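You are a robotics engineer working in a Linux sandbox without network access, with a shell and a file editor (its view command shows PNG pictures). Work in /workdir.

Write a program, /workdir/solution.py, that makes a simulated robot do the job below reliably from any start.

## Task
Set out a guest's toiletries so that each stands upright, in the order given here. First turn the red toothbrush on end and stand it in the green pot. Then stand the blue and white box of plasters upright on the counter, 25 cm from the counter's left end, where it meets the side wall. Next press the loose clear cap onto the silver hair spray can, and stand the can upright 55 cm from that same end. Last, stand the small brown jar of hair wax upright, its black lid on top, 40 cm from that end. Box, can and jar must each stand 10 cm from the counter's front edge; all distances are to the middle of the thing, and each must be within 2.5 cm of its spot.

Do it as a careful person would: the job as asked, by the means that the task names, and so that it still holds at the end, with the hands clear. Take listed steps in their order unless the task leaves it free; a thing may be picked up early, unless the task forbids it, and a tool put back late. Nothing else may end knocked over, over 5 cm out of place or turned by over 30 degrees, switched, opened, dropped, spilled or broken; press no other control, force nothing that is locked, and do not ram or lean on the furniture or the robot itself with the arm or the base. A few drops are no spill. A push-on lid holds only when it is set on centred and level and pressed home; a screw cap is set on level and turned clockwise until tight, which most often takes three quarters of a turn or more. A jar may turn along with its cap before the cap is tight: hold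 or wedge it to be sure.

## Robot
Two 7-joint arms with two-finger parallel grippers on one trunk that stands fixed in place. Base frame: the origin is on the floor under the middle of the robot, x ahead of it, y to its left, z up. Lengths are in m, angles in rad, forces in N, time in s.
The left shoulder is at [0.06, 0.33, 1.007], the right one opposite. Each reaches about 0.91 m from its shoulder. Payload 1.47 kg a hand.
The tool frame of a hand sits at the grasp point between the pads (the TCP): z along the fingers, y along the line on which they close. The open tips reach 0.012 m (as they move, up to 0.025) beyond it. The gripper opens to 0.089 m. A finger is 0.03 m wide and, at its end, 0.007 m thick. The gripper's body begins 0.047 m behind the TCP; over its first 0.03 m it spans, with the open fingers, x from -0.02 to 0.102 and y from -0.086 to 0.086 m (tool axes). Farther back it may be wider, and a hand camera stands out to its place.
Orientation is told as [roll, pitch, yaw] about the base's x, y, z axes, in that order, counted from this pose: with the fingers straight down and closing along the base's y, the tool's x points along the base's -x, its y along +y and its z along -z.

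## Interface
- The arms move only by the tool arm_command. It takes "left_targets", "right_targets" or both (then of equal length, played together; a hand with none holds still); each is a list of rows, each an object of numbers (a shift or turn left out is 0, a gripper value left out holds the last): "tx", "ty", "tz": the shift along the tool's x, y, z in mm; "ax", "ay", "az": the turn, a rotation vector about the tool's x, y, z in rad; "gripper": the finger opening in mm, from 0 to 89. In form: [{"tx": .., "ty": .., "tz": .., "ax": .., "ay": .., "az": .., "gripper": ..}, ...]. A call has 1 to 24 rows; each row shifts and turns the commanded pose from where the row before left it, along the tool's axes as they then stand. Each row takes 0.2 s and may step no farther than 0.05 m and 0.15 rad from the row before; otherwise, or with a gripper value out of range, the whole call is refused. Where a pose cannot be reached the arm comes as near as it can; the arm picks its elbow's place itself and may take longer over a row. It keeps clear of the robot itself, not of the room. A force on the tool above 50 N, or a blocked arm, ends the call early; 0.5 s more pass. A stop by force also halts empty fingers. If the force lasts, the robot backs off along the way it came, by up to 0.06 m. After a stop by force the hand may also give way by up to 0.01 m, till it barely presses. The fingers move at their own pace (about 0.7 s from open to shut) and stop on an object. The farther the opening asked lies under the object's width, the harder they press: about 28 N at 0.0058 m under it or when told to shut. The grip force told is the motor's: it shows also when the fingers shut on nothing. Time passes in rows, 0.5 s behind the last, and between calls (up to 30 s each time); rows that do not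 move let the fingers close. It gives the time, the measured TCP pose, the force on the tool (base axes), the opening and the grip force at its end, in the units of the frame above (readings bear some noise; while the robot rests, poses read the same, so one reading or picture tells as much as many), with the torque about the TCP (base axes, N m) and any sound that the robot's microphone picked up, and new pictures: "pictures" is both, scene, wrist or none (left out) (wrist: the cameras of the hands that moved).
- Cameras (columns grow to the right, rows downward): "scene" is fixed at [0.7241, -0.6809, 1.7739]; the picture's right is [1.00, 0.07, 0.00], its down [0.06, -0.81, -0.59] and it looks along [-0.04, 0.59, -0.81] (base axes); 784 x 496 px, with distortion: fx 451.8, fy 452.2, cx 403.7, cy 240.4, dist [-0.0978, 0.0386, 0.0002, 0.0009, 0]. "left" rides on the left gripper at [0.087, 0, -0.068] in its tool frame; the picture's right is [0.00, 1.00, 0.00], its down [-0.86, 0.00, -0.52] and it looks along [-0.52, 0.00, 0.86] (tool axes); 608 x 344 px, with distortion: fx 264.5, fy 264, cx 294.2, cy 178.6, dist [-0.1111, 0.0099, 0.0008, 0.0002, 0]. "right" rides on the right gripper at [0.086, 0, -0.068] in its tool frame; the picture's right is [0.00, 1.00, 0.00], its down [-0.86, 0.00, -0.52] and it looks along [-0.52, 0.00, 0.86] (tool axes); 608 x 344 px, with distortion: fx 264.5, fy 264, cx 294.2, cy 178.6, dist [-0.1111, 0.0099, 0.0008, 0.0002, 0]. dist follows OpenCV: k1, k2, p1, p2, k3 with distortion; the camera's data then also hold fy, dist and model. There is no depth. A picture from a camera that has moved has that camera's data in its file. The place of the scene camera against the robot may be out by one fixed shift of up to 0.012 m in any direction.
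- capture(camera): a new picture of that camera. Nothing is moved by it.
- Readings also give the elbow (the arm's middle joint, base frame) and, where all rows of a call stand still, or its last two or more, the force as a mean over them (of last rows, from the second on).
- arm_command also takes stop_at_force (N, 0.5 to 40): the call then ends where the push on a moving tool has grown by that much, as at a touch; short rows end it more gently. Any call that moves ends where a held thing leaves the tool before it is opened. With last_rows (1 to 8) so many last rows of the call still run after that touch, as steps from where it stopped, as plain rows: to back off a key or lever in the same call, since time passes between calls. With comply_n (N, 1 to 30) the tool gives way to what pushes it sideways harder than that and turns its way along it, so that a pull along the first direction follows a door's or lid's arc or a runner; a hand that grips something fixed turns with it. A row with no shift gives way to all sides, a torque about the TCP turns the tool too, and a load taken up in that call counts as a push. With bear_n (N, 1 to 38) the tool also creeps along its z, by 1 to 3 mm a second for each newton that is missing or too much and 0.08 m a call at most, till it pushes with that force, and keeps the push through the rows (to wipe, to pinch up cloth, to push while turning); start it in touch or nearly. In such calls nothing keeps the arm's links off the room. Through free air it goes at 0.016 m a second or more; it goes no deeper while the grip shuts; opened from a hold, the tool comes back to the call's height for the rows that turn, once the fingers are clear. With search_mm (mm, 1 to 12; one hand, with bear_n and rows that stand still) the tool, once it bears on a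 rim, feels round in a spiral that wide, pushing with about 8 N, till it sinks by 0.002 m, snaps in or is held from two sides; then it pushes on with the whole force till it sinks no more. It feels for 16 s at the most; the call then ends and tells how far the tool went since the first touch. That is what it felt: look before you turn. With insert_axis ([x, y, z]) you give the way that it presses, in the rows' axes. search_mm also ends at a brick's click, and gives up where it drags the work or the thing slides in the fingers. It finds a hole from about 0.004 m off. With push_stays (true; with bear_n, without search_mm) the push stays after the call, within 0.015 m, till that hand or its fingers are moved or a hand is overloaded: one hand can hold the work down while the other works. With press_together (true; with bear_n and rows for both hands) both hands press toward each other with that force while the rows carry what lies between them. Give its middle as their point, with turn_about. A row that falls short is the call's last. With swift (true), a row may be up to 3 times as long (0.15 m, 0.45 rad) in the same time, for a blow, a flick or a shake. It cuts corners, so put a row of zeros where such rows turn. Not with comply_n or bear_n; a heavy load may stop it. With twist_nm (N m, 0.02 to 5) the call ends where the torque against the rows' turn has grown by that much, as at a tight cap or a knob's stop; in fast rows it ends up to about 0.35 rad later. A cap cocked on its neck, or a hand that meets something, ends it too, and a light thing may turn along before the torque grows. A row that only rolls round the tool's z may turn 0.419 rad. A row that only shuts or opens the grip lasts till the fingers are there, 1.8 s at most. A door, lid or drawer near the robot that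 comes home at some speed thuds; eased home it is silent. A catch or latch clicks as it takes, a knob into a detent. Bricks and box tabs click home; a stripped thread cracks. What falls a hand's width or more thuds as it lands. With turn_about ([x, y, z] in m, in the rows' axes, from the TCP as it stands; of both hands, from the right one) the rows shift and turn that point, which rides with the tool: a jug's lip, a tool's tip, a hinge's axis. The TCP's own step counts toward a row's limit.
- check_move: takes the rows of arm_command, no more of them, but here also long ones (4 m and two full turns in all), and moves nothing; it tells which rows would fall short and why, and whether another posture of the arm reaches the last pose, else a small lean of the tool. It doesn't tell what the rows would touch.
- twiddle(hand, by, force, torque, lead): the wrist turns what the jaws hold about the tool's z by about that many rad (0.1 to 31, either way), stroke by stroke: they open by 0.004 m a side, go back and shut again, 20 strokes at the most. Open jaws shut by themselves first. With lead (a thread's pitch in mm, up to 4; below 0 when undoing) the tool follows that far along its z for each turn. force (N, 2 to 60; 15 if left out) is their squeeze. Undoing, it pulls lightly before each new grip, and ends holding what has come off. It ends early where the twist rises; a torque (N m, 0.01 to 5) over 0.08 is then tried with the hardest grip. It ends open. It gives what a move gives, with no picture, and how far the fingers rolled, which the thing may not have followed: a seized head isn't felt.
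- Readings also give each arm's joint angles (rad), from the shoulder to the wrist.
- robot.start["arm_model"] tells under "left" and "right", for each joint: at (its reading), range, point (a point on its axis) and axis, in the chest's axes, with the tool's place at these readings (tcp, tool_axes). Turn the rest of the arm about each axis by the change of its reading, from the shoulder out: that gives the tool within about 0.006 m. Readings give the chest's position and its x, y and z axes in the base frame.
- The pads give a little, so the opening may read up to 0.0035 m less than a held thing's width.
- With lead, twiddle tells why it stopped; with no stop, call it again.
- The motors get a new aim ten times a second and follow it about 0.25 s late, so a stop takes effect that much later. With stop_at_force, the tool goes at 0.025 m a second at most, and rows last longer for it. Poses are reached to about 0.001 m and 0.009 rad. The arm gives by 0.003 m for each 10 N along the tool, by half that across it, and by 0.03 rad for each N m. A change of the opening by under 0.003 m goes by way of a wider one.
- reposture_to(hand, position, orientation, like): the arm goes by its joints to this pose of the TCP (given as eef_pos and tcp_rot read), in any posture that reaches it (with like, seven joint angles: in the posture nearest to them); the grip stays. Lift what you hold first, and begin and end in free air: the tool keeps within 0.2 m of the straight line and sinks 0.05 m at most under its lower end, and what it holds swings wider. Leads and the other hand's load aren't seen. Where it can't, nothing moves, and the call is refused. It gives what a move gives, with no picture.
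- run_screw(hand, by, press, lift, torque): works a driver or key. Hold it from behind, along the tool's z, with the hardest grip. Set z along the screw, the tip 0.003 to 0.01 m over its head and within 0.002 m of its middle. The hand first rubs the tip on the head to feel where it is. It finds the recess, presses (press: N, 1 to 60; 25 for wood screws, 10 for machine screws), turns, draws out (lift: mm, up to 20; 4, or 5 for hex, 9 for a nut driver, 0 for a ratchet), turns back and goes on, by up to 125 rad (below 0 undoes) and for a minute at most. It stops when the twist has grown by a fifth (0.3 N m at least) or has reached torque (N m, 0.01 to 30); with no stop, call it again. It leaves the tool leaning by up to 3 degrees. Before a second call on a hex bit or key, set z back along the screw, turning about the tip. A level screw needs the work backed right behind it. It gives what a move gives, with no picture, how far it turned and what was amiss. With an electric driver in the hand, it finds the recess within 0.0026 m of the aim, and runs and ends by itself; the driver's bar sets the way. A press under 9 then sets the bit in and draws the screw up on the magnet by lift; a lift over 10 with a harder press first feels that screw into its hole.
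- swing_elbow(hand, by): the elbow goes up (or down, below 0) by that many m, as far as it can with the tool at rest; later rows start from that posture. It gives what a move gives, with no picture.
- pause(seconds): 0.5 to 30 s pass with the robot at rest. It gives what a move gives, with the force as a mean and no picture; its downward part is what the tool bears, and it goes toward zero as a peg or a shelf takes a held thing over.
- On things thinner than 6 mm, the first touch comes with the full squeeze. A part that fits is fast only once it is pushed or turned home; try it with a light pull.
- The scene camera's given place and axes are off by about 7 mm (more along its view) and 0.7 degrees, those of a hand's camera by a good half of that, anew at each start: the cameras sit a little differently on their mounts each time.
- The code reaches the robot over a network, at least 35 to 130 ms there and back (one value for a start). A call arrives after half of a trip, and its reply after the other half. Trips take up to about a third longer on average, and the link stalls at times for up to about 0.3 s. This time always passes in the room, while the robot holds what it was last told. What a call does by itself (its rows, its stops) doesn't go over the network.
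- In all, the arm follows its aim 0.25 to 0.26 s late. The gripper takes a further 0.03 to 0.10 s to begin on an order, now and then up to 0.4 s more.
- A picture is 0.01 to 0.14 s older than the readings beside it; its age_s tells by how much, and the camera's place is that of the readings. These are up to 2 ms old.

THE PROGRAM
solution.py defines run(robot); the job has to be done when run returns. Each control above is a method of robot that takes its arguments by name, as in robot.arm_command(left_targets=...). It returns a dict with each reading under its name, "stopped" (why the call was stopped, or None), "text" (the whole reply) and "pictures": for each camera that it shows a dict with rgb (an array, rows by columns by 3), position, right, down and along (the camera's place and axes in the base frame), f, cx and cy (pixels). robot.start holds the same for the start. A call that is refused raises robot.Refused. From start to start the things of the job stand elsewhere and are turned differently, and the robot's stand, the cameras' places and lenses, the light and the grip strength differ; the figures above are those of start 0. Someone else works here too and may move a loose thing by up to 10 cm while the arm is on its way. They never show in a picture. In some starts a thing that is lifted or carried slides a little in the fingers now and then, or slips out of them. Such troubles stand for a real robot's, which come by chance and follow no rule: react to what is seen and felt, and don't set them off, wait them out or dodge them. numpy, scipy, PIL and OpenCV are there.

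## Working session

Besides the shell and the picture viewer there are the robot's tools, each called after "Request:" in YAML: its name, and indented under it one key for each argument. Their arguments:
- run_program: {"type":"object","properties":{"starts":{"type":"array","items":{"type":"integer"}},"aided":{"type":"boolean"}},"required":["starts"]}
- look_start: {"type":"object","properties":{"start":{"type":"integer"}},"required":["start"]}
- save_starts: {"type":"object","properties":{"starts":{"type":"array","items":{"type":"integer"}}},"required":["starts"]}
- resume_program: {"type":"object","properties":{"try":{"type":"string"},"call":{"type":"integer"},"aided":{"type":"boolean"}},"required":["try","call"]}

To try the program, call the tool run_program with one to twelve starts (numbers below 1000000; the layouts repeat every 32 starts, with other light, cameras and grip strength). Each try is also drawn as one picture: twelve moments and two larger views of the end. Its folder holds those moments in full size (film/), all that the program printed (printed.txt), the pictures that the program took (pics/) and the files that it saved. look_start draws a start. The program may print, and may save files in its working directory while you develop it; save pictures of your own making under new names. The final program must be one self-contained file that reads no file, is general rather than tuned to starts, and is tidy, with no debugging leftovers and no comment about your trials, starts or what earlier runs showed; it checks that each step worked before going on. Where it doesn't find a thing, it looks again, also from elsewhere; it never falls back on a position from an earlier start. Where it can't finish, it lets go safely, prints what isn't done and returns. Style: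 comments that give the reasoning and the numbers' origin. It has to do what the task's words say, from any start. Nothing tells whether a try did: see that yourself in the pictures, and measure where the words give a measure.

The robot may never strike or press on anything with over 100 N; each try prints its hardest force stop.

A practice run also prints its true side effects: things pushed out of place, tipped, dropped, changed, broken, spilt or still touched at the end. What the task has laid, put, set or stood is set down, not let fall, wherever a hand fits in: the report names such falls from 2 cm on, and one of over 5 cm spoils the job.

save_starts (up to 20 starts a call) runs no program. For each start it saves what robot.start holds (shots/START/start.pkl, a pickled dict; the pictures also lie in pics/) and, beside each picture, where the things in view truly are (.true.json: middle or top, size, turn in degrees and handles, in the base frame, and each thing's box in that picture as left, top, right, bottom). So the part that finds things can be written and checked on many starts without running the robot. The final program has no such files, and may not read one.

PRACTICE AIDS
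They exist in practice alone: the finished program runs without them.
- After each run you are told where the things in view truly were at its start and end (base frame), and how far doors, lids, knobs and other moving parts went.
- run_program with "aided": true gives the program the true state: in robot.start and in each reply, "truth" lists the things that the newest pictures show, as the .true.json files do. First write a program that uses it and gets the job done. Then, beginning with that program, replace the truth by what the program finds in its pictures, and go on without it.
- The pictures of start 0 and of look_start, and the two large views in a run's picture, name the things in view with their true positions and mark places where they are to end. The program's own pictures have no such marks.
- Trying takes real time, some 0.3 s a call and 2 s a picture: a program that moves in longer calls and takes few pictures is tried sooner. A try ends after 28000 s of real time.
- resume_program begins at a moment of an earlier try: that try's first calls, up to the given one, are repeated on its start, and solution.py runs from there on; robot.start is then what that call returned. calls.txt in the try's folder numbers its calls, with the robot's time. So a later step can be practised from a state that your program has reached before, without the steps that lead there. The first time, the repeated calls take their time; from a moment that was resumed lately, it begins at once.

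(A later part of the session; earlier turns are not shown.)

Request:
run_program:
  starts: [71,72,73,90,91,92,96,97,69,70,74,75]
  aided: true

```text
start 71: the program ran to its end; ended at 237 s after 124 calls; force stops 0; side effects: none; picture: runs/019_start71/film.png
truly, at the start (base frame, m): toothbrush middle [0.518, -0.35, 0.824], turned -113.0 degrees; toothbrush pot top [0.647, -0.33, 0.822], turned -77.0 degrees; box of plasters middle [0.568, 0.36, 0.868], turned -40.0 degrees; short counter top [0.815, 0.17, 0.816], turned -90.0 degrees; hair spray can middle [0.464, -0.047, 0.91], turned 118.0 degrees; hair wax tin middle [0.63, 0.08, 0.85], turned -90.0 degrees; spray button middle [0.464, -0.047, 1.013], slid to -0.0 (shut 0.0, open 0.003); wax tin lid middle [0.63, 0.08, 0.88], turned -90.0 degrees; toothbrush pot middle [0.647, -0.33, 0.866], turned -77.0 degrees
truly, at the end (base frame, m): toothbrush middle [0.668, -0.345, 0.916], turned -31.0 degrees; toothbrush pot top [0.647, -0.33, 0.822], turned -77.0 degrees; box of plasters middle [0.528, 0.228, 0.868], turned -90.0 degrees; short counter top [0.815, 0.17, 0.816], turned -90.0 degrees; hair spray can middle [0.529, -0.068, 0.91], turned 118.0 degrees; hair wax tin middle [0.529, 0.082, 0.85], turned -89.0 degrees; spray button middle [0.529, -0.068, 1.013], slid to -0.0 (shut 0.0, open 0.003); hair spray cap middle [0.529, -0.068, 0.997], turned -180.0 degrees; wax tin lid middle [0.529, 0.082, 0.88], turned -89.0 degrees; nail brush middle [0.78, 0.08, 0.833], turned -5.0 degrees; sponge middle [0.78, -0.03, 0.832]
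truly, parts that move: spray button slides from 0 (shut) to 3 (open) mm: -0 at the start, -0 to -0 on the way, -0 at the end; left cupboard door turns from 0 (shut) to 95 (open) degrees: 0 at the start, 0 to 0 on the way, 0 at the end; soap pump slides from 0 (shut) to 15 (open) mm: -0 at the start, -0 to -0 on the way, -0 at the end; drain stopper slides from 0 (shut) to 11 (open) mm: -0 at the start, -0 to -0 on the way, -0 at the end; top towel drawer slides from 0 (shut) to 400 (open) mm: 0 at the start, 0 to 0 on the way, 0 at the end; second towel drawer slides from 0 (shut) to 400 (open) mm: 0 at the start, 0 to 0 on the way, 0 at the end
Done: the toothbrush stands in the pot, and box, capped can and jar stand on their spots.

start 72: the program ran to its end; ended at 246 s after 126 calls; force stops 0; side effects: none; picture: runs/019_start72/film.png
truly, at the start (base frame, m): toothbrush middle [0.448, -0.154, 0.824], turned 24.0 degrees; toothbrush pot top [0.543, -0.419, 0.822], turned 127.0 degrees; box of plasters middle [0.542, 0.31, 0.868], turned -40.0 degrees; short counter top [0.765, 0.17, 0.816], turned -90.0 degrees; hair spray can middle [0.41, 0.073, 0.91], turned 25.0 degrees; hair wax tin middle [0.58, 0.08, 0.85], turned -90.0 degrees; spray button middle [0.41, 0.073, 1.013], slid to -0.0 (shut 0.0, open 0.003); wax tin lid middle [0.58, 0.08, 0.88], turned -90.0 degrees; hair spray cap middle [0.58, 0.18, 0.846], turned -90.0 degrees
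truly, at the end (base frame, m): toothbrush middle [0.542, -0.445, 0.916], turned -86.0 degrees; toothbrush pot top [0.543, -0.419, 0.822], turned 127.0 degrees; box of plasters middle [0.48, 0.238, 0.868], turned -90.0 degrees; short counter top [0.765, 0.17, 0.816], turned -90.0 degrees; hair spray can middle [0.478, -0.07, 0.91], turned 25.0 degrees; hair wax tin middle [0.479, 0.082, 0.85], turned -74.0 degrees; spray button middle [0.478, -0.07, 1.013], slid to -0.0 (shut 0.0, open 0.003); hair spray cap middle [0.478, -0.07, 0.997], turned 20.0 degrees; wax tin lid middle [0.479, 0.082, 0.88], turned -74.0 degrees; toothbrush pot middle [0.543, -0.419, 0.866], turned 127.0 degrees; nail brush middle [0.73, 0.08, 0.833], turned -5.0 degrees; sponge middle [0.73, -0.03, 0.832]
truly, parts that move: spray button slides from 0 (shut) to 3 (open) mm: -0 at the start, -0 to -0 on the way, -0 at the end; top towel drawer slides from 0 (shut) to 400 (open) mm: 0 at the start, 0 to 0 on the way, 0 at the end; left cupboard door turns from 0 (shut) to 95 (open) degrees: 0 at the start, 0 to 0 on the way, 0 at the end; second towel drawer slides from 0 (shut) to 400 (open) mm: 0 at the start, 0 to 0 on the way, 0 at the end
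Done: the toothbrush stands in the pot, and box, capped can and jar stand on their spots.

start 73: the program ran to its end; ended at 251 s after 125 calls; force stops 0; side effects: none; picture: runs/019_start73/film.png
truly, at the start (base frame, m): toothbrush middle [0.498, -0.327, 0.824], turned -74.0 degrees; toothbrush pot top [0.613, -0.361, 0.822], turned -141.0 degrees; box of plasters middle [0.482, 0.391, 0.868], turned -40.0 degrees; short counter top [0.815, 0.17, 0.816], turned -90.0 degrees; hair spray can middle [0.606, -0.11, 0.91], turned -179.0 degrees; hair wax tin middle [0.63, 0.08, 0.85], turned -90.0 degrees; spray button middle [0.606, -0.11, 1.013], slid to -0.0 (shut 0.0, open 0.003); toothbrush pot middle [0.613, -0.361, 0.866], turned -141.0 degrees; wax tin lid middle [0.63, 0.08, 0.88], turned -90.0 degrees
truly, at the end (base frame, m): toothbrush middle [0.627, -0.383, 0.916], turned -53.0 degrees; toothbrush pot top [0.613, -0.361, 0.822], turned -141.0 degrees; box of plasters middle [0.529, 0.231, 0.868], turned -90.0 degrees; short counter top [0.815, 0.17, 0.816], turned -90.0 degrees; hair spray can middle [0.53, -0.07, 0.91], turned -149.0 degrees; hair wax tin middle [0.528, 0.08, 0.85], turned -60.0 degrees; spray button middle [0.53, -0.07, 1.013], slid to -0.0 (shut 0.0, open 0.003); hair spray cap middle [0.53, -0.07, 0.997], turned -165.0 degrees; wax tin lid middle [0.528, 0.08, 0.88], turned -60.0 degrees; nail brush middle [0.78, 0.08, 0.833], turned -5.0 degrees; sponge middle [0.78, -0.03, 0.832]; toothbrush pot middle [0.613, -0.361, 0.866], turned -141.0 degrees
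truly, parts that move: spray button slides from 0 (shut) to 3 (open) mm: -0 at the start, -0 to -0 on the way, -0 at the end; left cupboard door turns from 0 (shut) to 95 (open) degrees: 0 at the start, 0 to 0 on the way, 0 at the end; soap pump slides from 0 (shut) to 15 (open) mm: -0 at the start, -0 to -0 on the way, -0 at the end; top towel drawer slides from 0 (shut) to 400 (open) mm: 0 at the start, 0 to 0 on the way, 0 at the end; second towel drawer slides from 0 (shut) to 400 (open) mm: 0 at the start, 0 to 0 on the way, 0 at the end
Done: the toothbrush stands in the pot, and box, capped can and jar stand on their spots.

start 90: the program ran to its end; ended at 248 s after 125 calls; force stops 0; side effects: none; picture: runs/019_start90/film.png
truly, at the start (base frame, m): toothbrush middle [0.535, -0.418, 0.824], turned 94.0 degrees; toothbrush pot top [0.391, -0.282, 0.822], turned 89.0 degrees; box of plasters middle [0.357, 0.392, 0.868], turned -40.0 degrees; short counter top [0.715, 0.17, 0.816], turned -90.0 degrees; hair spray can middle [0.572, -0.106, 0.91], turned 5.0 degrees; hair wax tin middle [0.53, 0.08, 0.85], turned -90.0 degrees; spray button middle [0.572, -0.106, 1.013], slid to -0.0 (shut 0.0, open 0.003); wax tin lid middle [0.53, 0.08, 0.88], turned -90.0 degrees; toothbrush pot middle [0.391, -0.282, 0.866], turned 89.0 degrees; hair spray cap middle [0.53, 0.18, 0.846], turned -90.0 degrees
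truly, at the end (base frame, m): toothbrush middle [0.39, -0.256, 0.915], turned 92.0 degrees; toothbrush pot top [0.391, -0.282, 0.822], turned 89.0 degrees; box of plasters middle [0.429, 0.231, 0.868], turned -105.0 degrees; short counter top [0.715, 0.17, 0.816], turned -90.0 degrees; hair spray can middle [0.428, -0.068, 0.91], turned 80.0 degrees; hair wax tin middle [0.426, 0.079, 0.85], turned -90.0 degrees; spray button middle [0.428, -0.068, 1.013], slid to -0.0 (shut 0.0, open 0.003); hair spray cap middle [0.428, -0.068, 0.997], turned -165.0 degrees; wax tin lid middle [0.426, 0.079, 0.88], turned -90.0 degrees; toothbrush pot middle [0.391, -0.282, 0.866], turned 89.0 degrees; nail brush middle [0.68, 0.08, 0.833], turned -5.0 degrees; sponge middle [0.68, -0.03, 0.832]
truly, parts that move: spray button slides from 0 (shut) to 3 (open) mm: -0 at the start, -0 to -0 on the way, -0 at the end; soap pump slides from 0 (shut) to 15 (open) mm: -0 at the start, -0 to -0 on the way, -0 at the end; drain stopper slides from 0 (shut) to 11 (open) mm: -0 at the start, -0 to -0 on the way, -0 at the end; left cupboard door turns from 0 (shut) to 95 (open) degrees: 0 at the start, 0 to 0 on the way, 0 at the end; top towel drawer slides from 0 (shut) to 400 (open) mm: 0 at the start, 0 to 0 on the way, 0 at the end; second towel drawer slides from 0 (shut) to 400 (open) mm: 0 at the start, 0 to 0 on the way, 0 at the end
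Done: the toothbrush stands in the pot, and box, capped can and jar stand on their spots.

start 91: the program ran to its end; ended at 253 s after 126 calls; force stops 0; side effects: none; picture: runs/019_start91/film.png
truly, at the start (base frame, m): toothbrush middle [0.465, -0.421, 0.824], turned 63.0 degrees; box of plasters middle [0.551, 0.385, 0.868], turned -40.0 degrees; short counter top [0.765, 0.17, 0.816], turned -90.0 degrees; hair spray can middle [0.404, -0.105, 0.91], turned -34.0 degrees; hair wax tin middle [0.58, 0.08, 0.85], turned -90.0 degrees; spray button middle [0.404, -0.105, 1.013], slid to -0.0 (shut 0.0, open 0.003); toothbrush pot middle [0.453, -0.233, 0.866], turned -125.0 degrees; wax tin lid middle [0.58, 0.08, 0.88], turned -90.0 degrees; hair spray cap middle [0.58, 0.18, 0.846], turned -90.0 degrees
truly, at the end (base frame, m): toothbrush middle [0.459, -0.208, 0.916], turned 78.0 degrees; box of plasters middle [0.481, 0.235, 0.868], turned -90.0 degrees; short counter top [0.765, 0.17, 0.816], turned -90.0 degrees; hair spray can middle [0.48, -0.067, 0.91], turned -63.0 degrees; hair wax tin middle [0.48, 0.083, 0.85], turned -60.0 degrees; spray button middle [0.48, -0.067, 1.013], slid to -0.0 (shut 0.0, open 0.003); hair spray cap middle [0.48, -0.067, 0.997], turned -150.0 degrees; wax tin lid middle [0.48, 0.083, 0.88], turned -60.0 degrees; toothbrush pot middle [0.453, -0.233, 0.866], turned -125.0 degrees; nail brush middle [0.73, 0.08, 0.833], turned -5.0 degrees; sponge middle [0.73, -0.03, 0.832]
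truly, parts that move: spray button slides from 0 (shut) to 3 (open) mm: -0 at the start, -0 to -0 on the way, -0 at the end; left cupboard door turns from 0 (shut) to 95 (open) degrees: 0 at the start, 0 to 0 on the way, 0 at the end; top towel drawer slides from 0 (shut) to 400 (open) mm: 0 at the start, 0 to 0 on the way, 0 at the end; second towel drawer slides from 0 (shut) to 400 (open) mm: 0 at the start, 0 to 0 on the way, 0 at the end
Done: the toothbrush stands in the pot, and box, capped can and jar stand on their spots.

start 92: the program ran to its end; ended at 225 s after 123 calls; force stops 0; side effects: none; picture: runs/019_start92/film.png
truly, at the start (base frame, m): toothbrush middle [0.53, -0.158, 0.824], turned 3.0 degrees; toothbrush pot top [0.665, -0.321, 0.823], turned 174.0 degrees; box of plasters middle [0.525, 0.144, 0.868], turned -40.0 degrees; short counter top [0.815, 0.17, 0.816], turned -90.0 degrees; hair spray can middle [0.5, -0.088, 0.91], turned 143.0 degrees; hair wax tin middle [0.63, 0.08, 0.85], turned -90.0 degrees; spray button middle [0.5, -0.088, 1.013], slid to -0.0 (shut 0.0, open 0.003); wax tin lid middle [0.63, 0.08, 0.88], turned -90.0 degrees; hair spray cap middle [0.63, 0.18, 0.846], turned -90.0 degrees
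truly, at the end (base frame, m): toothbrush middle [0.681, -0.303, 0.916], turned 56.0 degrees; toothbrush pot top [0.664, -0.321, 0.822], turned 174.0 degrees; box of plasters middle [0.526, 0.225, 0.868], turned -30.0 degrees; short counter top [0.815, 0.17, 0.816], turned -90.0 degrees; hair spray can middle [0.528, -0.075, 0.91], turned 129.0 degrees; hair wax tin middle [0.528, 0.074, 0.85], turned -30.0 degrees; spray button middle [0.528, -0.075, 1.013], slid to -0.0 (shut 0.0, open 0.003); hair spray cap middle [0.528, -0.075, 0.997], turned 167.0 degrees; wax tin lid middle [0.528, 0.074, 0.88], turned -30.0 degrees; nail brush middle [0.78, 0.08, 0.833], turned -5.0 degrees; sponge middle [0.78, -0.03, 0.832]
truly, parts that move: spray button slides from 0 (shut) to 3 (open) mm: -0 at the start, -0 to -0 on the way, -0 at the end; top towel drawer slides from 0 (shut) to 400 (open) mm: 0 at the start, 0 to 0 on the way, 0 at the end; left cupboard door turns from 0 (shut) to 95 (open) degrees: 0 at the start, 0 to 0 on the way, 0 at the end; soap pump slides from 0 (shut) to 15 (open) mm: -0 at the start, -0 to -0 on the way, -0 at the end; drain stopper slides from 0 (shut) to 11 (open) mm: -0 at the start, -0 to -0 on the way, -0 at the end; second towel drawer slides from 0 (shut) to 400 (open) mm: 0 at the start, 0 to 0 on the way, 0 at the end
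Done: the toothbrush stands in the pot, and box, capped can and jar stand on their spots.

start 96: the program ran to its end; ended at 296 s after 144 calls; force stops 0; side effects: none; picture: runs/019_start96/film.png
truly, at the start (base frame, m): toothbrush middle [0.555, -0.188, 0.824], turned -165.0 degrees; toothbrush pot top [0.521, -0.435, 0.822], turned 84.0 degrees; box of plasters middle [0.568, 0.338, 0.868], turned -40.0 degrees; short counter top [0.815, 0.17, 0.816], turned -90.0 degrees; hair spray can middle [0.645, -0.111, 0.91], turned -167.0 degrees; hair wax tin middle [0.63, 0.08, 0.85], turned -90.0 degrees; spray button middle [0.645, -0.111, 1.013], slid to -0.0 (shut 0.0, open 0.003); wax tin lid middle [0.63, 0.08, 0.88], turned -90.0 degrees; hair spray cap middle [0.63, 0.18, 0.846], turned -90.0 degrees
truly, at the end (base frame, m): toothbrush middle [0.521, -0.452, 0.905], turned -88.0 degrees; toothbrush pot top [0.521, -0.435, 0.822], turned 84.0 degrees; box of plasters middle [0.535, 0.234, 0.868], turned 89.0 degrees; short counter top [0.815, 0.17, 0.816], turned -90.0 degrees; hair spray can middle [0.532, -0.067, 0.91], turned -122.0 degrees; hair wax tin middle [0.533, 0.08, 0.85], turned -60.0 degrees; spray button middle [0.532, -0.067, 1.013], slid to -0.0 (shut 0.0, open 0.003); hair spray cap middle [0.532, -0.067, 0.997], turned -142.0 degrees; wax tin lid middle [0.533, 0.08, 0.88], turned -60.0 degrees; toothbrush pot middle [0.521, -0.435, 0.866], turned 84.0 degrees; nail brush middle [0.78, 0.08, 0.833], turned -5.0 degrees; sponge middle [0.78, -0.03, 0.832]
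truly, parts that move: spray button slides from 0 (shut) to 3 (open) mm: -0 at the start, -0 to -0 on the way, -0 at the end; left cupboard door turns from 0 (shut) to 95 (open) degrees: 0 at the start, 0 to 0 on the way, 0 at the end; top towel drawer slides from 0 (shut) to 400 (open) mm: 0 at the start, 0 to 0 on the way, 0 at the end; second towel drawer slides from 0 (shut) to 400 (open) mm: 0 at the start, 0 to 0 on the way, 0 at the end; soap pump slides from 0 (shut) to 15 (open) mm: -0 at the start, -0 to -0 on the way, -0 at the end
Starting anew, as the box has moved.
Starting anew, as the box has moved.
Done: the toothbrush stands in the pot, and box, capped can and jar stand on their spots.

start 97: the program ran to its end; ended at 244 s after 124 calls; force stops 0; side effects: none; picture: runs/019_start97/film.png
truly, at the start (base frame, m): toothbrush middle [0.47, -0.477, 0.824], turned 96.0 degrees; toothbrush pot top [0.525, -0.303, 0.822], turned 18.0 degrees; box of plasters middle [0.409, 0.427, 0.868], turned -40.0 degrees; short counter top [0.765, 0.17, 0.816], turned -90.0 degrees; hair spray can middle [0.552, -0.012, 0.91], turned -64.0 degrees; hair wax tin middle [0.58, 0.08, 0.85], turned -90.0 degrees; spray button middle [0.552, -0.012, 1.013], slid to -0.0 (shut 0.0, open 0.003); toothbrush pot middle [0.525, -0.303, 0.866], turned 18.0 degrees; wax tin lid middle [0.58, 0.08, 0.88], turned -90.0 degrees
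truly, at the end (base frame, m): toothbrush middle [0.525, -0.278, 0.916], turned 93.0 degrees; toothbrush pot top [0.525, -0.303, 0.822], turned 18.0 degrees; box of plasters middle [0.479, 0.23, 0.868], turned -135.0 degrees; short counter top [0.765, 0.17, 0.816], turned -90.0 degrees; hair spray can middle [0.475, -0.067, 0.91], turned -64.0 degrees; hair wax tin middle [0.478, 0.081, 0.85], turned -75.0 degrees; spray button middle [0.475, -0.067, 1.013], slid to -0.0 (shut 0.0, open 0.003); hair spray cap middle [0.475, -0.067, 0.997], turned -179.0 degrees; wax tin lid middle [0.478, 0.081, 0.88], turned -75.0 degrees; toothbrush pot middle [0.525, -0.303, 0.866], turned 18.0 degrees; nail brush middle [0.73, 0.08, 0.833], turned -5.0 degrees; sponge middle [0.73, -0.03, 0.832]
truly, parts that move: spray button slides from 0 (shut) to 3 (open) mm: -0 at the start, -0 to -0 on the way, -0 at the end; left cupboard door turns from 0 (shut) to 95 (open) degrees: 0 at the start, 0 to 0 on the way, 0 at the end; top towel drawer slides from 0 (shut) to 400 (open) mm: 0 at the start, 0 to 0 on the way, 0 at the end; second towel drawer slides from 0 (shut) to 400 (open) mm: 0 at the start, 0 to 0 on the way, 0 at the end
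Done: the toothbrush stands in the pot, and box, capped can and jar stand on their spots.

start 69: the program ran to its end; ended at 230 s after 126 calls; force stops 0; side effects: none; picture: runs/019_start69/film.png
truly, at the start (base frame, m): toothbrush middle [0.473, -0.275, 0.824], turned 163.0 degrees; toothbrush pot top [0.44, -0.084, 0.822], turned -156.0 degrees; box of plasters middle [0.528, 0.422, 0.868], turned -40.0 degrees; short counter top [0.765, 0.27, 0.816], turned -90.0 degrees; hair spray can middle [0.426, 0.073, 0.91], turned -43.0 degrees; hair wax tin middle [0.58, 0.18, 0.85], turned -90.0 degrees; spray button middle [0.426, 0.073, 1.013], slid to -0.0 (shut 0.0, open 0.003); toothbrush pot middle [0.44, -0.084, 0.866], turned -156.0 degrees; wax tin lid middle [0.58, 0.18, 0.88], turned -90.0 degrees; hair spray cap middle [0.58, 0.28, 0.846], turned -90.0 degrees
truly, at the end (base frame, m): toothbrush middle [0.426, -0.063, 0.915], turned 118.0 degrees; box of plasters middle [0.478, 0.334, 0.868], turned -89.0 degrees; short counter top [0.765, 0.27, 0.816], turned -90.0 degrees; hair spray can middle [0.477, 0.03, 0.91], turned -43.0 degrees; hair wax tin middle [0.479, 0.18, 0.85], turned -105.0 degrees; spray button middle [0.477, 0.03, 1.013], slid to -0.0 (shut 0.0, open 0.003); hair spray cap middle [0.477, 0.03, 0.997], turned -150.0 degrees; wax tin lid middle [0.479, 0.18, 0.88], turned -105.0 degrees; toothbrush pot middle [0.44, -0.084, 0.866], turned -156.0 degrees; nail brush middle [0.73, 0.18, 0.833], turned -5.0 degrees; sponge middle [0.73, 0.07, 0.832]
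truly, parts that move: spray button slides from 0 (shut) to 3 (open) mm: -0 at the start, -0 to -0 on the way, -0 at the end; left cupboard door turns from 0 (shut) to 95 (open) degrees: 0 at the start, 0 to 0 on the way, 0 at the end; top towel drawer slides from 0 (shut) to 400 (open) mm: 0 at the start, 0 to 0 on the way, 0 at the end; second towel drawer slides from 0 (shut) to 400 (open) mm: 0 at the start, 0 to 0 on the way, 0 at the end
Done: the toothbrush stands in the pot, and box, capped can and jar stand on their spots.

start 70: the program ran to its end; ended at 224 s after 120 calls; force stops 0; side effects: none; picture: runs/019_start70/film.png
truly, at the start (base frame, m): toothbrush middle [0.386, -0.061, 0.824], turned 63.0 degrees; toothbrush pot top [0.525, -0.042, 0.822], turned 68.0 degrees; box of plasters middle [0.475, 0.381, 0.868], turned -40.0 degrees; short counter top [0.715, 0.27, 0.816], turned -90.0 degrees; hair spray can middle [0.537, 0.052, 0.91], turned 179.0 degrees; hair wax tin middle [0.53, 0.18, 0.85], turned -90.0 degrees; spray button middle [0.537, 0.052, 1.013], slid to -0.0 (shut 0.0, open 0.003); wax tin lid middle [0.53, 0.18, 0.88], turned -90.0 degrees; hair spray cap middle [0.53, 0.28, 0.846], turned -90.0 degrees; toothbrush pot middle [0.525, -0.042, 0.866], turned 68.0 degrees
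truly, at the end (base frame, m): toothbrush middle [0.526, -0.016, 0.916], turned 91.0 degrees; toothbrush pot top [0.525, -0.042, 0.822], turned 68.0 degrees; box of plasters middle [0.429, 0.339, 0.868], turned -90.0 degrees; short counter top [0.715, 0.27, 0.816], turned -90.0 degrees; hair spray can middle [0.43, 0.033, 0.91], turned 179.0 degrees; hair wax tin middle [0.43, 0.185, 0.85], turned -75.0 degrees; spray button middle [0.43, 0.033, 1.013], slid to -0.0 (shut 0.0, open 0.003); hair spray cap middle [0.43, 0.033, 0.997], turned -85.0 degrees; wax tin lid middle [0.43, 0.185, 0.88], turned -75.0 degrees; toothbrush pot middle [0.525, -0.042, 0.866], turned 68.0 degrees; nail brush middle [0.68, 0.18, 0.833], turned -5.0 degrees; sponge middle [0.68, 0.07, 0.832]
truly, parts that move: spray button slides from 0 (shut) to 3 (open) mm: -0 at the start, -0 to -0 on the way, -0 at the end; top towel drawer slides from 0 (shut) to 400 (open) mm: 0 at the start, 0 to 0 on the way, 0 at the end; left cupboard door turns from 0 (shut) to 95 (open) degrees: 0 at the start, 0 to 0 on the way, 0 at the end; soap pump slides from 0 (shut) to 15 (open) mm: -0 at the start, -0 to -0 on the way, -0 at the end; second towel drawer slides from 0 (shut) to 400 (open) mm: 0 at the start, 0 to 0 on the way, 0 at the end
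Done: the toothbrush stands in the pot, and box, capped can and jar stand on their spots.

start 74: the program ran to its end; ended at 275 s after 132 calls; force stops 0; side effects: none; picture: runs/019_start74/film.png
truly, at the start (base frame, m): toothbrush middle [0.421, -0.072, 0.824], turned 91.0 degrees; toothbrush pot top [0.556, -0.305, 0.822], turned -171.0 degrees; box of plasters middle [0.454, 0.41, 0.868], turned -40.0 degrees; short counter top [0.765, 0.27, 0.816], turned -90.0 degrees; hair spray can middle [0.621, -0.022, 0.91], turned 98.0 degrees; hair wax tin middle [0.58, 0.18, 0.85], turned -90.0 degrees; spray button middle [0.621, -0.022, 1.013], slid to -0.0 (shut 0.0, open 0.003); wax tin lid middle [0.58, 0.18, 0.88], turned -90.0 degrees; hair spray cap middle [0.58, 0.28, 0.846], turned -90.0 degrees; toothbrush pot middle [0.556, -0.305, 0.866], turned -171.0 degrees
truly, at the end (base frame, m): toothbrush middle [0.555, -0.28, 0.916], turned 91.0 degrees; toothbrush pot top [0.556, -0.305, 0.822], turned -171.0 degrees; box of plasters middle [0.477, 0.337, 0.868], turned -90.0 degrees; short counter top [0.765, 0.27, 0.816], turned -90.0 degrees; hair spray can middle [0.479, 0.033, 0.91], turned 128.0 degrees; hair wax tin middle [0.477, 0.183, 0.85], turned -90.0 degrees; spray button middle [0.479, 0.033, 1.013], slid to -0.0 (shut 0.0, open 0.003); hair spray cap middle [0.479, 0.033, 0.997], turned 150.0 degrees; wax tin lid middle [0.477, 0.183, 0.88], turned -90.0 degrees; nail brush middle [0.73, 0.18, 0.833], turned -5.0 degrees; toothbrush pot middle [0.556, -0.305, 0.866], turned -171.0 degrees; sponge middle [0.73, 0.07, 0.832]
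truly, parts that move: spray button slides from 0 (shut) to 3 (open) mm: -0 at the start, -0 to -0 on the way, -0 at the end; top towel drawer slides from 0 (shut) to 400 (open) mm: 0 at the start, 0 to 0 on the way, 0 at the end; left cupboard door turns from 0 (shut) to 95 (open) degrees: 0 at the start, 0 to 0 on the way, 0 at the end; second towel drawer slides from 0 (shut) to 400 (open) mm: 0 at the start, 0 to 0 on the way, 0 at the end; soap pump slides from 0 (shut) to 15 (open) mm: -0 at the start, -0 to -0 on the way, -0 at the end
Starting anew, as the brush has moved.
Done: the toothbrush stands in the pot, and box, capped can and jar stand on their spots.

start 75: the program ran to its end; ended at 220 s after 118 calls; force stops 0; side effects: none; picture: runs/019_start75/film.png
truly, at the start (base frame, m): toothbrush middle [0.583, -0.316, 0.824], turned 121.0 degrees; toothbrush pot top [0.54, -0.142, 0.822], turned 129.0 degrees; box of plasters middle [0.481, 0.218, 0.868], turned -40.0 degrees; short counter top [0.765, 0.27, 0.816], turned -90.0 degrees; hair spray can middle [0.49, 0.115, 0.91], turned 143.0 degrees; hair wax tin middle [0.58, 0.18, 0.85], turned -90.0 degrees; spray button middle [0.49, 0.115, 1.013], slid to -0.0 (shut 0.0, open 0.003); toothbrush pot middle [0.54, -0.142, 0.866], turned 129.0 degrees; wax tin lid middle [0.58, 0.18, 0.88], turned -90.0 degrees
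truly, at the end (base frame, m): toothbrush middle [0.533, -0.118, 0.915], turned 103.0 degrees; toothbrush pot top [0.54, -0.142, 0.822], turned 129.0 degrees; box of plasters middle [0.481, 0.334, 0.868], turned -90.0 degrees; short counter top [0.765, 0.27, 0.816], turned -90.0 degrees; hair spray can middle [0.479, 0.029, 0.91], turned 143.0 degrees; hair wax tin middle [0.481, 0.179, 0.85], turned -60.0 degrees; spray button middle [0.479, 0.029, 1.013], slid to -0.0 (shut 0.0, open 0.003); hair spray cap middle [0.479, 0.029, 0.997], turned -119.0 degrees; wax tin lid middle [0.481, 0.179, 0.88], turned -60.0 degrees; nail brush middle [0.73, 0.18, 0.833], turned -5.0 degrees; sponge middle [0.73, 0.07, 0.832]; toothbrush pot middle [0.54, -0.142, 0.866], turned 129.0 degrees
truly, parts that move: spray button slides from 0 (shut) to 3 (open) mm: -0 at the start, -0 to -0 on the way, -0 at the end; drain stopper slides from 0 (shut) to 11 (open) mm: -0 at the start, -0 to -0 on the way, -0 at the end; soap pump slides from 0 (shut) to 15 (open) mm: -0 at the start, -0 to -0 on the way, -0 at the end; left cupboard door turns from 0 (shut) to 95 (open) degrees: 0 at the start, 0 to 0 on the way, 0 at the end; top towel drawer slides from 0 (shut) to 400 (open) mm: 0 at the start, 0 to 0 on the way, 0 at the end; second towel drawer slides from 0 (shut) to 400 (open) mm: 0 at the start, 0 to 0 on the way, 0 at the end
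Done: the toothbrush stands in the pot, and box, capped can and jar stand on their spots.
```

```bash
cd /workdir/dev; grep -H '!!\|straightened' ../runs/019*/log.txt | cut -c1-220; echo; grep -v 'fit n=\|view ' ../runs/019_start96/log.txt | cut -c1-230 | head -70
```

```text
../runs/019_start69/log.txt:[  6   16.8]   straightened left [0.65, -0.16, 0.07, 1.82, -0.35, 1.13, 0.82] -> [0.2, -0.18, 0.47, 1.82, -0.26, 1.1, 0.76] [-0.4, -1.7, 0.5, 0.6, 1.0, 1.8]
../runs/019_start69/log.txt:[121  214.5]   straightened left [-0.78, -0.67, 0.3, 1.95, 0.65, 1.89, 1.53] -> [-0.36, -0.62, 0.09, 1.97, 0.5, 1.76, 1.69] [1.2, 0.3, -0.1, 4.4, 7.6, 4.5]
../runs/019_start70/log.txt:[119  223.8]   straightened left [0.44, -0.6, 0.04, 2.19, -0.22, 1.11, 0.53] -> [0.17, -0.62, 0.22, 2.2, -0.06, 1.09, 0.4] [-0.1, 0.2, 1.1, 3.0, -3.0, 2.6]
../runs/019_start71/log.txt:[  3    9.2]   straightened right [0.24, -0.44, -0.21, 2.09, -0.12, 0.98, 0.07] -> [-0.08, -0.43, 0.04, 2.1, 0.04, 0.98, -0.06] [0.3, 0.2, -0.8, 2.6, 1.0, 1.8]
../runs/019_start72/log.txt:[  6   16.7]   straightened left [-0.34, -0.31, 0.9, 1.83, -0.03, 1.08, 0.6] -> [0.11, -0.21, 0.55, 1.83, -0.22, 1.1, 0.73] [-0.3, -1.1, -0.4, -3.6, -2.0, 0.0]
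../runs/019_start72/log.txt:[ 40   90.8]   straightened right [0.51, -0.55, -0.57, 2.09, -0.3, 1.03, 0.03] -> [0.02, -0.45, -0.21, 2.1, -0.0, 0.99, -0.19] [0.8, -0.0, -0.7, -4.0, 1.0, -2.6]
../runs/019_start73/log.txt:[  3    9.2]   straightened right [0.27, -0.41, -0.24, 2.06, -0.13, 0.98, 0.07] -> [-0.09, -0.4, 0.05, 2.06, 0.05, 0.98, -0.06] [-1.1, -0.2, 0.1, 3.6, -1.0, 0.0]
../runs/019_start73/log.txt:[  7   17.9]   straightened left [0.71, -0.05, -0.04, 1.7, -0.34, 1.11, 0.76] -> [0.33, -0.05, 0.33, 1.7, -0.31, 1.11, 0.74] [-0.0, -0.6, 0.0, -3.7, -4.0, 3.5]
../runs/019_start74/log.txt:[  6   16.9]   straightened left [0.75, -0.18, -0.01, 1.84, -0.36, 1.13, 0.83] -> [0.28, -0.2, 0.4, 1.84, -0.26, 1.1, 0.76] [-1.0, 0.5, -0.3, -5.6, -3.0, 0.0]
../runs/019_start74/log.txt:[ 17   47.9] !! TROUBLE the brush has moved
../runs/019_start74/log.txt:[ 51  124.9]   straightened right [-0.94, -0.42, 0.16, 1.78, 0.55, 1.99, 1.21] -> [-0.53, -0.42, -0.12, 1.8, 0.45, 1.91, 1.33] [-0.6, -1.1, -0.9, -2.5, -1.7, 3.5]
../runs/019_start75/log.txt:[  8   19.1]   straightened left [0.31, -0.54, -0.07, 2.17, -0.18, 1.03, 0.3] -> [0.05, -0.54, 0.12, 2.17, -0.03, 1.02, 0.18] [-0.0, 1.3, -0.9, 2.5, -2.0, 1.8]
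../runs/019_start90/log.txt:[  6   16.2]   straightened left [-0.27, -0.5, 0.83, 1.95, 0.12, 1.12, 0.54] -> [0.05, -0.38, 0.62, 1.95, -0.09, 1.11, 0.7] [0.2, -0.1, -0.8, -0.6, -1.0, 1.8]
../runs/019_start91/log.txt:[  3    9.4]   straightened right [0.22, -0.56, -0.18, 2.17, -0.13, 1.02, 0.08] -> [-0.06, -0.55, 0.02, 2.18, 0.04, 1.02, -0.05] [-0.3, 1.3, 0.4, 2.6, -4.0, -1.8]
../runs/019_start92/log.txt:[  3    9.3]   straightened right [0.26, -0.41, -0.22, 2.07, -0.12, 0.98, 0.07] -> [-0.09, -0.4, 0.05, 2.07, 0.05, 0.98, -0.06] [-1.0, 1.2, -0.9, 3.6, -2.0, 0.0]
../runs/019_start92/log.txt:[ 40   88.1]   straightened right [-0.54, -0.09, 0.52, 1.76, 0.06, 0.96, -0.04] -> [-0.22, -0.08, 0.21, 1.76, 0.02, 0.95, -0.01] [-0.5, -1.0, 0.3, 3.6, 2.0, 0.0]
../runs/019_start96/log.txt:[  3    9.5]   straightened right [0.31, -0.42, -0.27, 2.07, -0.15, 0.98, 0.09] -> [-0.08, -0.4, 0.04, 2.07, 0.04, 0.97, -0.05] [0.9, 0.4, 0.4, 1.6, 1.0, 0.0]
../runs/019_start96/log.txt:[ 57  129.2] !! TROUBLE the box has moved
../runs/019_start96/log.txt:[ 63  145.8] !! TROUBLE the box has moved
../runs/019_start97/log.txt:[  3    9.5]   straightened right [0.22, -0.58, -0.18, 2.19, -0.14, 1.02, 0.09] -> [-0.05, -0.56, 0.02, 2.19, 0.03, 1.02, -0.04] [0.3, 0.4, -0.5, -1.6, -2.0, 0.0]
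../runs/019_start97/log.txt:[  7   18.0]   straightened left [-0.4, -0.37, 0.93, 1.86, 0.04, 1.08, 0.55] -> [0.02, -0.24, 0.62, 1.86, -0.18, 1.08, 0.7] [0.1, 1.7, -0.6, -1.6, 4.0, 0.0]

[  0    0.0]    calib [85.6, -1.2, -63.6, 1.0] 0.53
[  0    0.0]    calib [84.1, -4.5, -68.7, 2.5] 0.49
[  0    0.0]    counter [426.5, 480.0] 0.001 0.21 true [430.0, 480.0]
[  3    9.5]   straightened right [0.31, -0.42, -0.27, 2.07, -0.15, 0.98, 0.09] -> [-0.08, -0.4, 0.04, 2.07, 0.04, 0.97, -0.05] [0.9, 0.4, 0.4, 1.6, 1.0, 0.0]
[  9   19.3]    counter [431.3, 481.0] 0.001 0.27 true [430.0, 480.0]
[ 10   34.9] plan_pick right brush [0.52, -0.2, 0.84, 0.28, 0.17, 0.0] 1.4s
[ 19   47.8]    feel 4 False short of aim [0.4, -0.4, 0.7] F [-0.4, -0.6, -0.5] gap 0.0237
[ 22   50.6]    feel 2 True short of aim [-0.4, -0.5, 6.9] F [0.0, 0.6, 0.8] gap 0.0155
[ 24   52.3]   holding brush 0.0091 err [-1.0, -0.4, -2.0] tilt 0 yaw -165.0
[ 27   61.9]    feel 6 False short of aim [-0.2, -0.2, 1.0] F [0.0, -0.5, 0.0] gap 0.0091
[ 31   66.5]     inhand brush shift [1.9, -0.0, 6.1] turn -0.070 | old err [0.3, -1.5, 0.8] tilt 81 yaw -86.0 | new err [0.3, -6.6, -3.0] tilt 81 yaw -86.0
[ 33   74.3]    feel 6 False short of aim [-0.0, 0.7, 1.1] F [0.3, 0.6, 0.2] gap 0.0091
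[ 37   78.9]     inhand brush shift [-1.9, 0.0, -0.5] turn 0.000 | old err [0.6, -6.7, -4.1] tilt 77 yaw -87.0 | new err [0.6, -7.0, -2.2] tilt 77 yaw -87.0
[ 38   80.3]   carried to [0.52, -0.44, 0.96, 1.57, -1.16, 0.0] 0.0091 6.4s brush err [0.6, -7.0, -2.1] tilt 77 yaw -88.0
[ 40   88.1]    feel 2.5 True short of aim [0.5, -1.1, 26.7] F [0.6, 0.1, 1.2] gap 0.0091
[ 42   89.7]   let go brush [523.1, -460.6, 913.7] up [0.0, -0.16, 0.99] x [0.0, -0.99, -0.16] err [2.1, -8.6, 8.7] tilt 57 yaw -88.0
[ 46  100.6]       inpot s=0.83 brush [523.9, -452.3, 901.6] up [0.01, -0.55, 0.84] x [-0.0, 0.84, 0.55] err [2.9, -0.3, -3.4] tilt 57 yaw -88.0
[ 47  106.8] plan_pick left box [0.56, 0.33, 0.91, 8.71, -0.52, -0.16] 10.6s
[ 56  129.2]    feel 4 False short of aim [3.8, -1.8, 1.2] F [0.1, 0.5, 0.1] gap 0.056
[ 57  129.2] !! TROUBLE the box has moved
[ 59  132.6] plan_pick left box [0.66, 0.3, 0.91, 7.55, 0.7, -0.16] 7.9s
[ 63  145.8] !! TROUBLE the box has moved
[ 63  145.8] plan_pick left box [0.56, 0.33, 0.91, 5.57, 0.35, 0.16] 9.1s
[ 72  168.7]    feel 4 False short of aim [4.6, -0.6, 1.7] F [0.4, -0.4, 0.2] gap 0.056
[ 75  171.2]   holding box 0.0251 err [-1.0, 0.9, 0.4] tilt 9 yaw -41.0
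[ 79  182.1]    feel 6 False short of aim [3.4, -0.2, 1.3] F [-0.4, 0.0, 0.2] gap 0.0251
[ 81  182.1]   carried to [0.53, 0.23, 0.91, 7.85, 0.35, 0.0] 0.0251 2.2s box err [-0.2, -0.9, 0.9] tilt 1 yaw 89.0
[ 82  184.4]    feel 2.5 True short of aim [2.8, 0.5, 31.1] F [-0.1, -0.2, 0.5] gap 0.0251
[ 83  185.4]   let go box [534.2, 231.8, 869.7] up [-0.0, -0.0, 1.0] x [0.0, 1.0, 0.0] err [-0.8, -2.2, 1.7] tilt 0 yaw 89.0
[ 86  187.2] plan_pick left cap [0.63, 0.18, 0.86, 7.85, 0.42, 0.0] 13.2s
[ 94  211.9]    feel 4 False short of aim [2.6, -0.5, 0.3] F [-0.1, -0.4, -0.5] gap 0.0819
[ 97  214.8]   holding cap 0.0515 err [0.1, -0.1, -0.0] tilt 0 yaw -90.0
[100  225.4]    feel 6 False short of aim [-0.4, -2.9, -2.0] F [0.3, 0.6, -0.8] gap 0.0508
[102  225.4]     inhand cap shift [-0.2, 0.0, 0.5] turn 0.000 | old err [-0.2, -0.4, 0.1] tilt 0 yaw 173.0 | new err [-0.2, -0.4, -0.4] tilt 0 yaw 173.0
[103  227.0]   carried to [0.64, -0.11, 1.01, 6.02, 0.42, 0.0] 0.0508 1.5s cap err [0.7, -0.5, -1.3] tilt 0 yaw 173.0
[104  231.8]    feel 3 True short of aim [-1.7, -2.7, 25.4] F [-0.4, -0.9, 1.8] gap 0.0508
[105  236.2]    heard: snap
[105  236.2]    feel 16 True short of aim [0.6, -1.2, 20.7] F [1.3, -0.2, 0.2] gap 0.0508
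[107  239.1]    load 1.97
[110  244.6]    feel 6 False short of aim [0.4, -0.9, -0.8] F [-0.1, 0.2, -2.3] gap 0.0508
[112  244.6]   carried to [0.53, -0.07, 1.01, 6.81, 0.43, 0.0] 0.0508 0.9s capped err [0.2, -2.5, 11.7] tilt 0 yaw -122.0
[113  246.9]    feel 2.5 True short of aim [0.6, -1.1, 29.9] F [0.3, 0.4, 0.1] gap 0.0508
[114  248.1]   let go capped [532.4, -69.7, 921.4] up [-0.0, -0.0, 1.0] x [0.71, 0.7, 0.0] err [0.4, -2.7, 11.4] tilt 0 yaw -122.0
[117  249.8] plan_pick left jar [0.63, 0.08, 0.88, 6.81, 0.21, 0.0] 1.8s
[126  262.9]    feel 4 False short of aim [0.7, -1.3, 1.5] F [-0.1, 0.1, -0.1] gap 0.0859
[129  265.6]   holding jar 0.0547 err [0.3, 0.5, 2.0] tilt 0 yaw -90.0
[131  271.0]    feel 6 False short of aim [0.2, -0.8, -0.5] F [-0.5, 0.2, -1.2] gap 0.0547
[133  271.0]   carried to [0.53, 0.08, 0.88, 7.33, 0.21, 0.0] 0.0547 0.9s jar err [-0.2, 0.4, 1.7] tilt 0 yaw -60.0
[134  273.3]    feel 2.5 True short of aim [1.0, -0.4, 29.7] F [0.4, 0.4, -0.5] gap 0.0547
[135  274.3]   let go jar [532.6, 80.8, 851.9] up [0.0, -0.0, 1.0] x [0.87, 0.5, -0.0] err [-0.4, 0.8, 1.9] tilt 0 yaw -60.0
[141  285.2]       inpot s=0.79 brush [523.6, -452.0, 902.2] up [0.01, -0.54, 0.84] x [-0.0, 0.84, 0.54] err [2.6, -0.0, -2.8] tilt 57 yaw -88.0
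[144  296.0] END pot [523.1, -435.9, 866.0] up [0.0, 0.0, 1.0] x [1.0, 0.0, 0.0] err [2.1, -0.9, 0.0] tilt 0 yaw 84.0
[144  296.0] END brush [523.6, -452.0, 902.2] up [0.01, -0.54, 0.84] x [-0.0, 0.84, 0.54] err [2.6, -0.0, -2.8] tilt 57 yaw -88.0
[144  296.0] END box [530.9, 234.4, 868.5] up [-0.0, -0.0, 1.0] x [0.01, 1.0, -0.0] err [-4.1, 0.4, 0.5] tilt 0 yaw 89.0
[144  296.0] END capped [531.8, -67.2, 921.5] up [0.0, 0.0, 1.0] x [0.71, 0.7, 0.0] err [-0.2, -0.2, 11.5] tilt 0 yaw -122.0
[144  296.0] END jar [533.1, 80.8, 852.0] up [0.0, 0.0, 1.0] x [0.87, 0.5, -0.0] err [0.1, 0.8, 2.0] tilt 0 yaw -60.0
```

View /workdir/runs/019_start96/film.png

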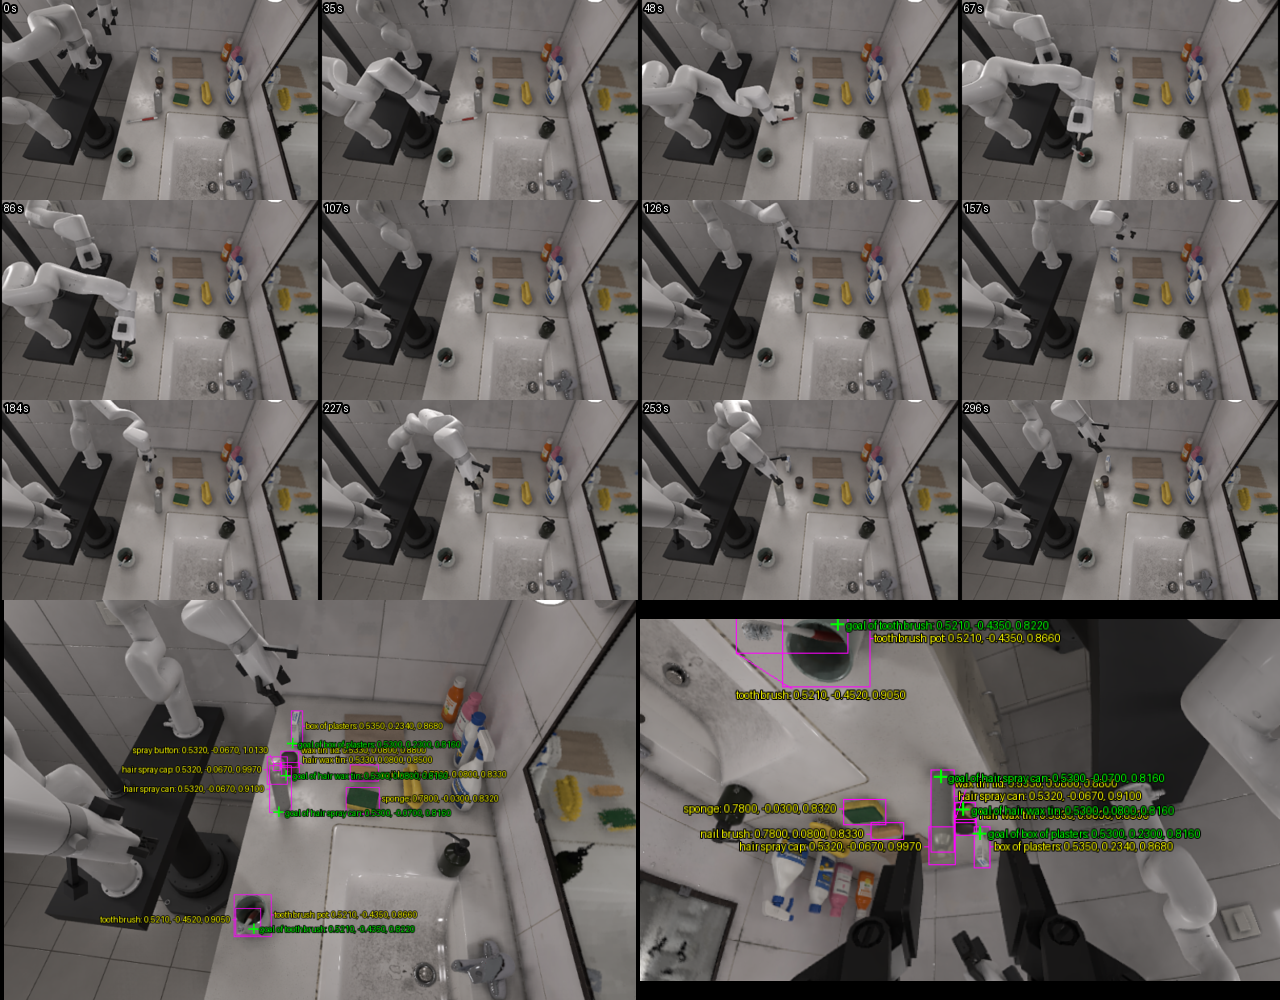

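```bash
cd /workdir/dev; grep -H 'inhand brush' ../runs/01[2-9]*/log.txt | grep -v 'turn 0.000\|turn -0.000' | cut -c9-230; echo; grep -H 'END brush' ../runs/01[2-9]*/log.txt | sed 's/.*runs.\(.*\)\/log.txt.*tilt \([0-9]*\).*/\1:\2/' | tr '\n' ' '; echo; awk '/\[ 5[2-9] |\[ 6[0-3] /' ../runs/019_start96/log.txt | cut -c1-200
```

```text
019_start69/log.txt:[ 31   66.1]     inhand brush shift [-7.9, 0.0, 3.5] turn -0.028 | old err [-0.1, 0.4, -6.6] tilt 80 yaw 119.0 | new err [-2.5, 4.5, 0.6] tilt 80 yaw 119.0
019_start96/log.txt:[ 31   66.5]     inhand brush shift [1.9, -0.0, 6.1] turn -0.070 | old err [0.3, -1.5, 0.8] tilt 81 yaw -86.0 | new err [0.3, -6.6, -3.0] tilt 81 yaw -86.0

012_start41:77 012_start42:74 012_start43:77 012_start44:57 013_start41:79 013_start42:76 013_start45:75 013_start46:74 013_start47:78 013_start48:76 014_start41:76 014_start47:73 014_start49:75 014_start50:75 014_start51:76 014_start52:75 014_start53:57 014_start54:78 014_start55:77 014_start63:76 015_start56:78 015_start57:76 015_start58:78 015_start59:77 015_start60:79 015_start61:79 015_start62:79 015_start64:77 015_start65:72 015_start66:76 015_start67:74 015_start68:76 016_start0:77 016_start1:78 016_start10:75 016_start11:77 016_start12:15 016_start13:77 016_start2:80 016_start3:0 016_start6:81 016_start7:79 016_start8:77 016_start9:79 018_start10:0 019_start69:74 019_start70:79 019_start71:79 019_start72:77 019_start73:78 019_start74:77 019_start75:75 019_start90:76 019_start91:81 019_start92:76 019_start96:57 019_start97:77 
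[ 52  123.7]     view left 20 [0.56, 0.33, 0.98, 8.71, -0.52, -0.16]
[ 53  123.7]     view right 21 [0.36, -0.42, 1.21, -1.96, -0.45, 0.0]
[ 54  123.7]       fit n=1 v=1 d=0.60 s=0.27 can [642.4, -115.8, 918.5] up [0.0, 0.0, 1.0] x [1.0, 0.0, 0.0] err [-2.6, -4.8, 8.5] tilt 0 yaw -167.0
[ 54  123.7]       fit n=729 v=1 d=0.60 s=0.27 can [642.7, -115.4, 918.5] up [0.0, 0.0, 1.0] x [1.0, 0.0, 0.0] err [-2.3, -4.4, 8.5] tilt 0 yaw -167.0
[ 54  123.7]       fit n=1 v=1 d=0.37 s=0.33 jar [627.8, 82.2, 852.0] up [0.0, 0.0, 1.0] x [1.0, 0.0, 0.0] err [-2.2, 2.2, 2.0] tilt 0 yaw -90.0
[ 54  123.7]       fit n=1 v=1 d=0.16 s=0.42 box [568.4, 337.7, 868.5] up [0.0, 0.0, 1.0] x [0.76, -0.65, 0.0] err [0.4, -0.3, 0.5] tilt 0 yaw -40.0
[ 54  123.7]       fit n=729 v=1 d=0.16 s=0.42 box [568.4, 337.7, 868.5] up [0.0, 0.0, 1.0] x [0.76, -0.65, 0.0] err [0.4, -0.3, 0.5] tilt 0 yaw -40.0
[ 54  123.7]       fit n=1 v=1 d=0.30 s=0.28 cap [628.8, 180.4, 846.0] up [0.0, 0.0, 1.0] x [1.0, 0.0, 0.0] err [-1.2, 0.4, 0.0] tilt 0 yaw -90.0
[ 56  129.2]    feel 4 False short of aim [3.8, -1.8, 1.2] F [0.1, 0.5, 0.1] gap 0.056
[ 56  129.2]     view left 22 [0.56, 0.33, 0.91, 8.72, -0.52, -0.16]
[ 57  129.2]       fit n=1 v=1 d=0.12 s=0.16 box [568.7, 333.3, 868.5] up [0.0, 0.0, 1.0] x [0.68, -0.74, 0.0] err [0.7, -4.7, 0.5] tilt 0 yaw -40.0
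[ 57  129.2]       fit n=729 v=1 d=0.22 s=0.31 box [673.1, 292.4, 868.5] up [0.0, 0.0, 1.0] x [-0.3, -0.95, 0.0] err [105.1, -45.6, 0.5] tilt 0 yaw -40.0
[ 57  129.2] !! TROUBLE the box has moved
[ 59  132.6] plan_pick left box [0.66, 0.3, 0.91, 7.55, 0.7, -0.16] 7.9s
[ 61  145.8]     view left 23 [0.66, 0.3, 1.08, 7.55, 0.7, -0.16]
[ 62  145.8]     view right 24 [0.36, -0.42, 1.21, -1.96, -0.45, 0.0]
[ 63  145.8]       fit n=1 v=1 d=0.60 s=0.25 can [642.1, -115.8, 918.5] up [0.0, 0.0, 1.0] x [1.0, 0.0, 0.0] err [-2.9, -4.8, 8.5] tilt 0 yaw -167.0
[ 63  145.8]       fit n=729 v=1 d=0.60 s=0.25 can [642.1, -115.8, 918.5] up [0.0, 0.0, 1.0] x [1.0, 0.0, 0.0] err [-2.9, -4.8, 8.5] tilt 0 yaw -167.0
[ 63  145.8]       fit n=1 v=1 d=0.31 s=0.00 box [677.5, 294.9, 868.5] up [0.0, 0.0, 1.0] x [-0.23, -0.97, 0.0] err [109.5, -43.1, 0.5] tilt 0 yaw -40.0
[ 63  145.8]       fit n=707 v=1 d=0.32 s=0.29 box [567.5, 337.4, 868.5] up [0.0, 0.0, 1.0] x [0.76, -0.65, 0.0] err [-0.5, -0.6, 0.5] tilt 0 yaw -40.0
[ 63  145.8] !! TROUBLE the box has moved
[ 63  145.8] plan_pick left box [0.56, 0.33, 0.91, 5.57, 0.35, 0.16] 9.1s
```

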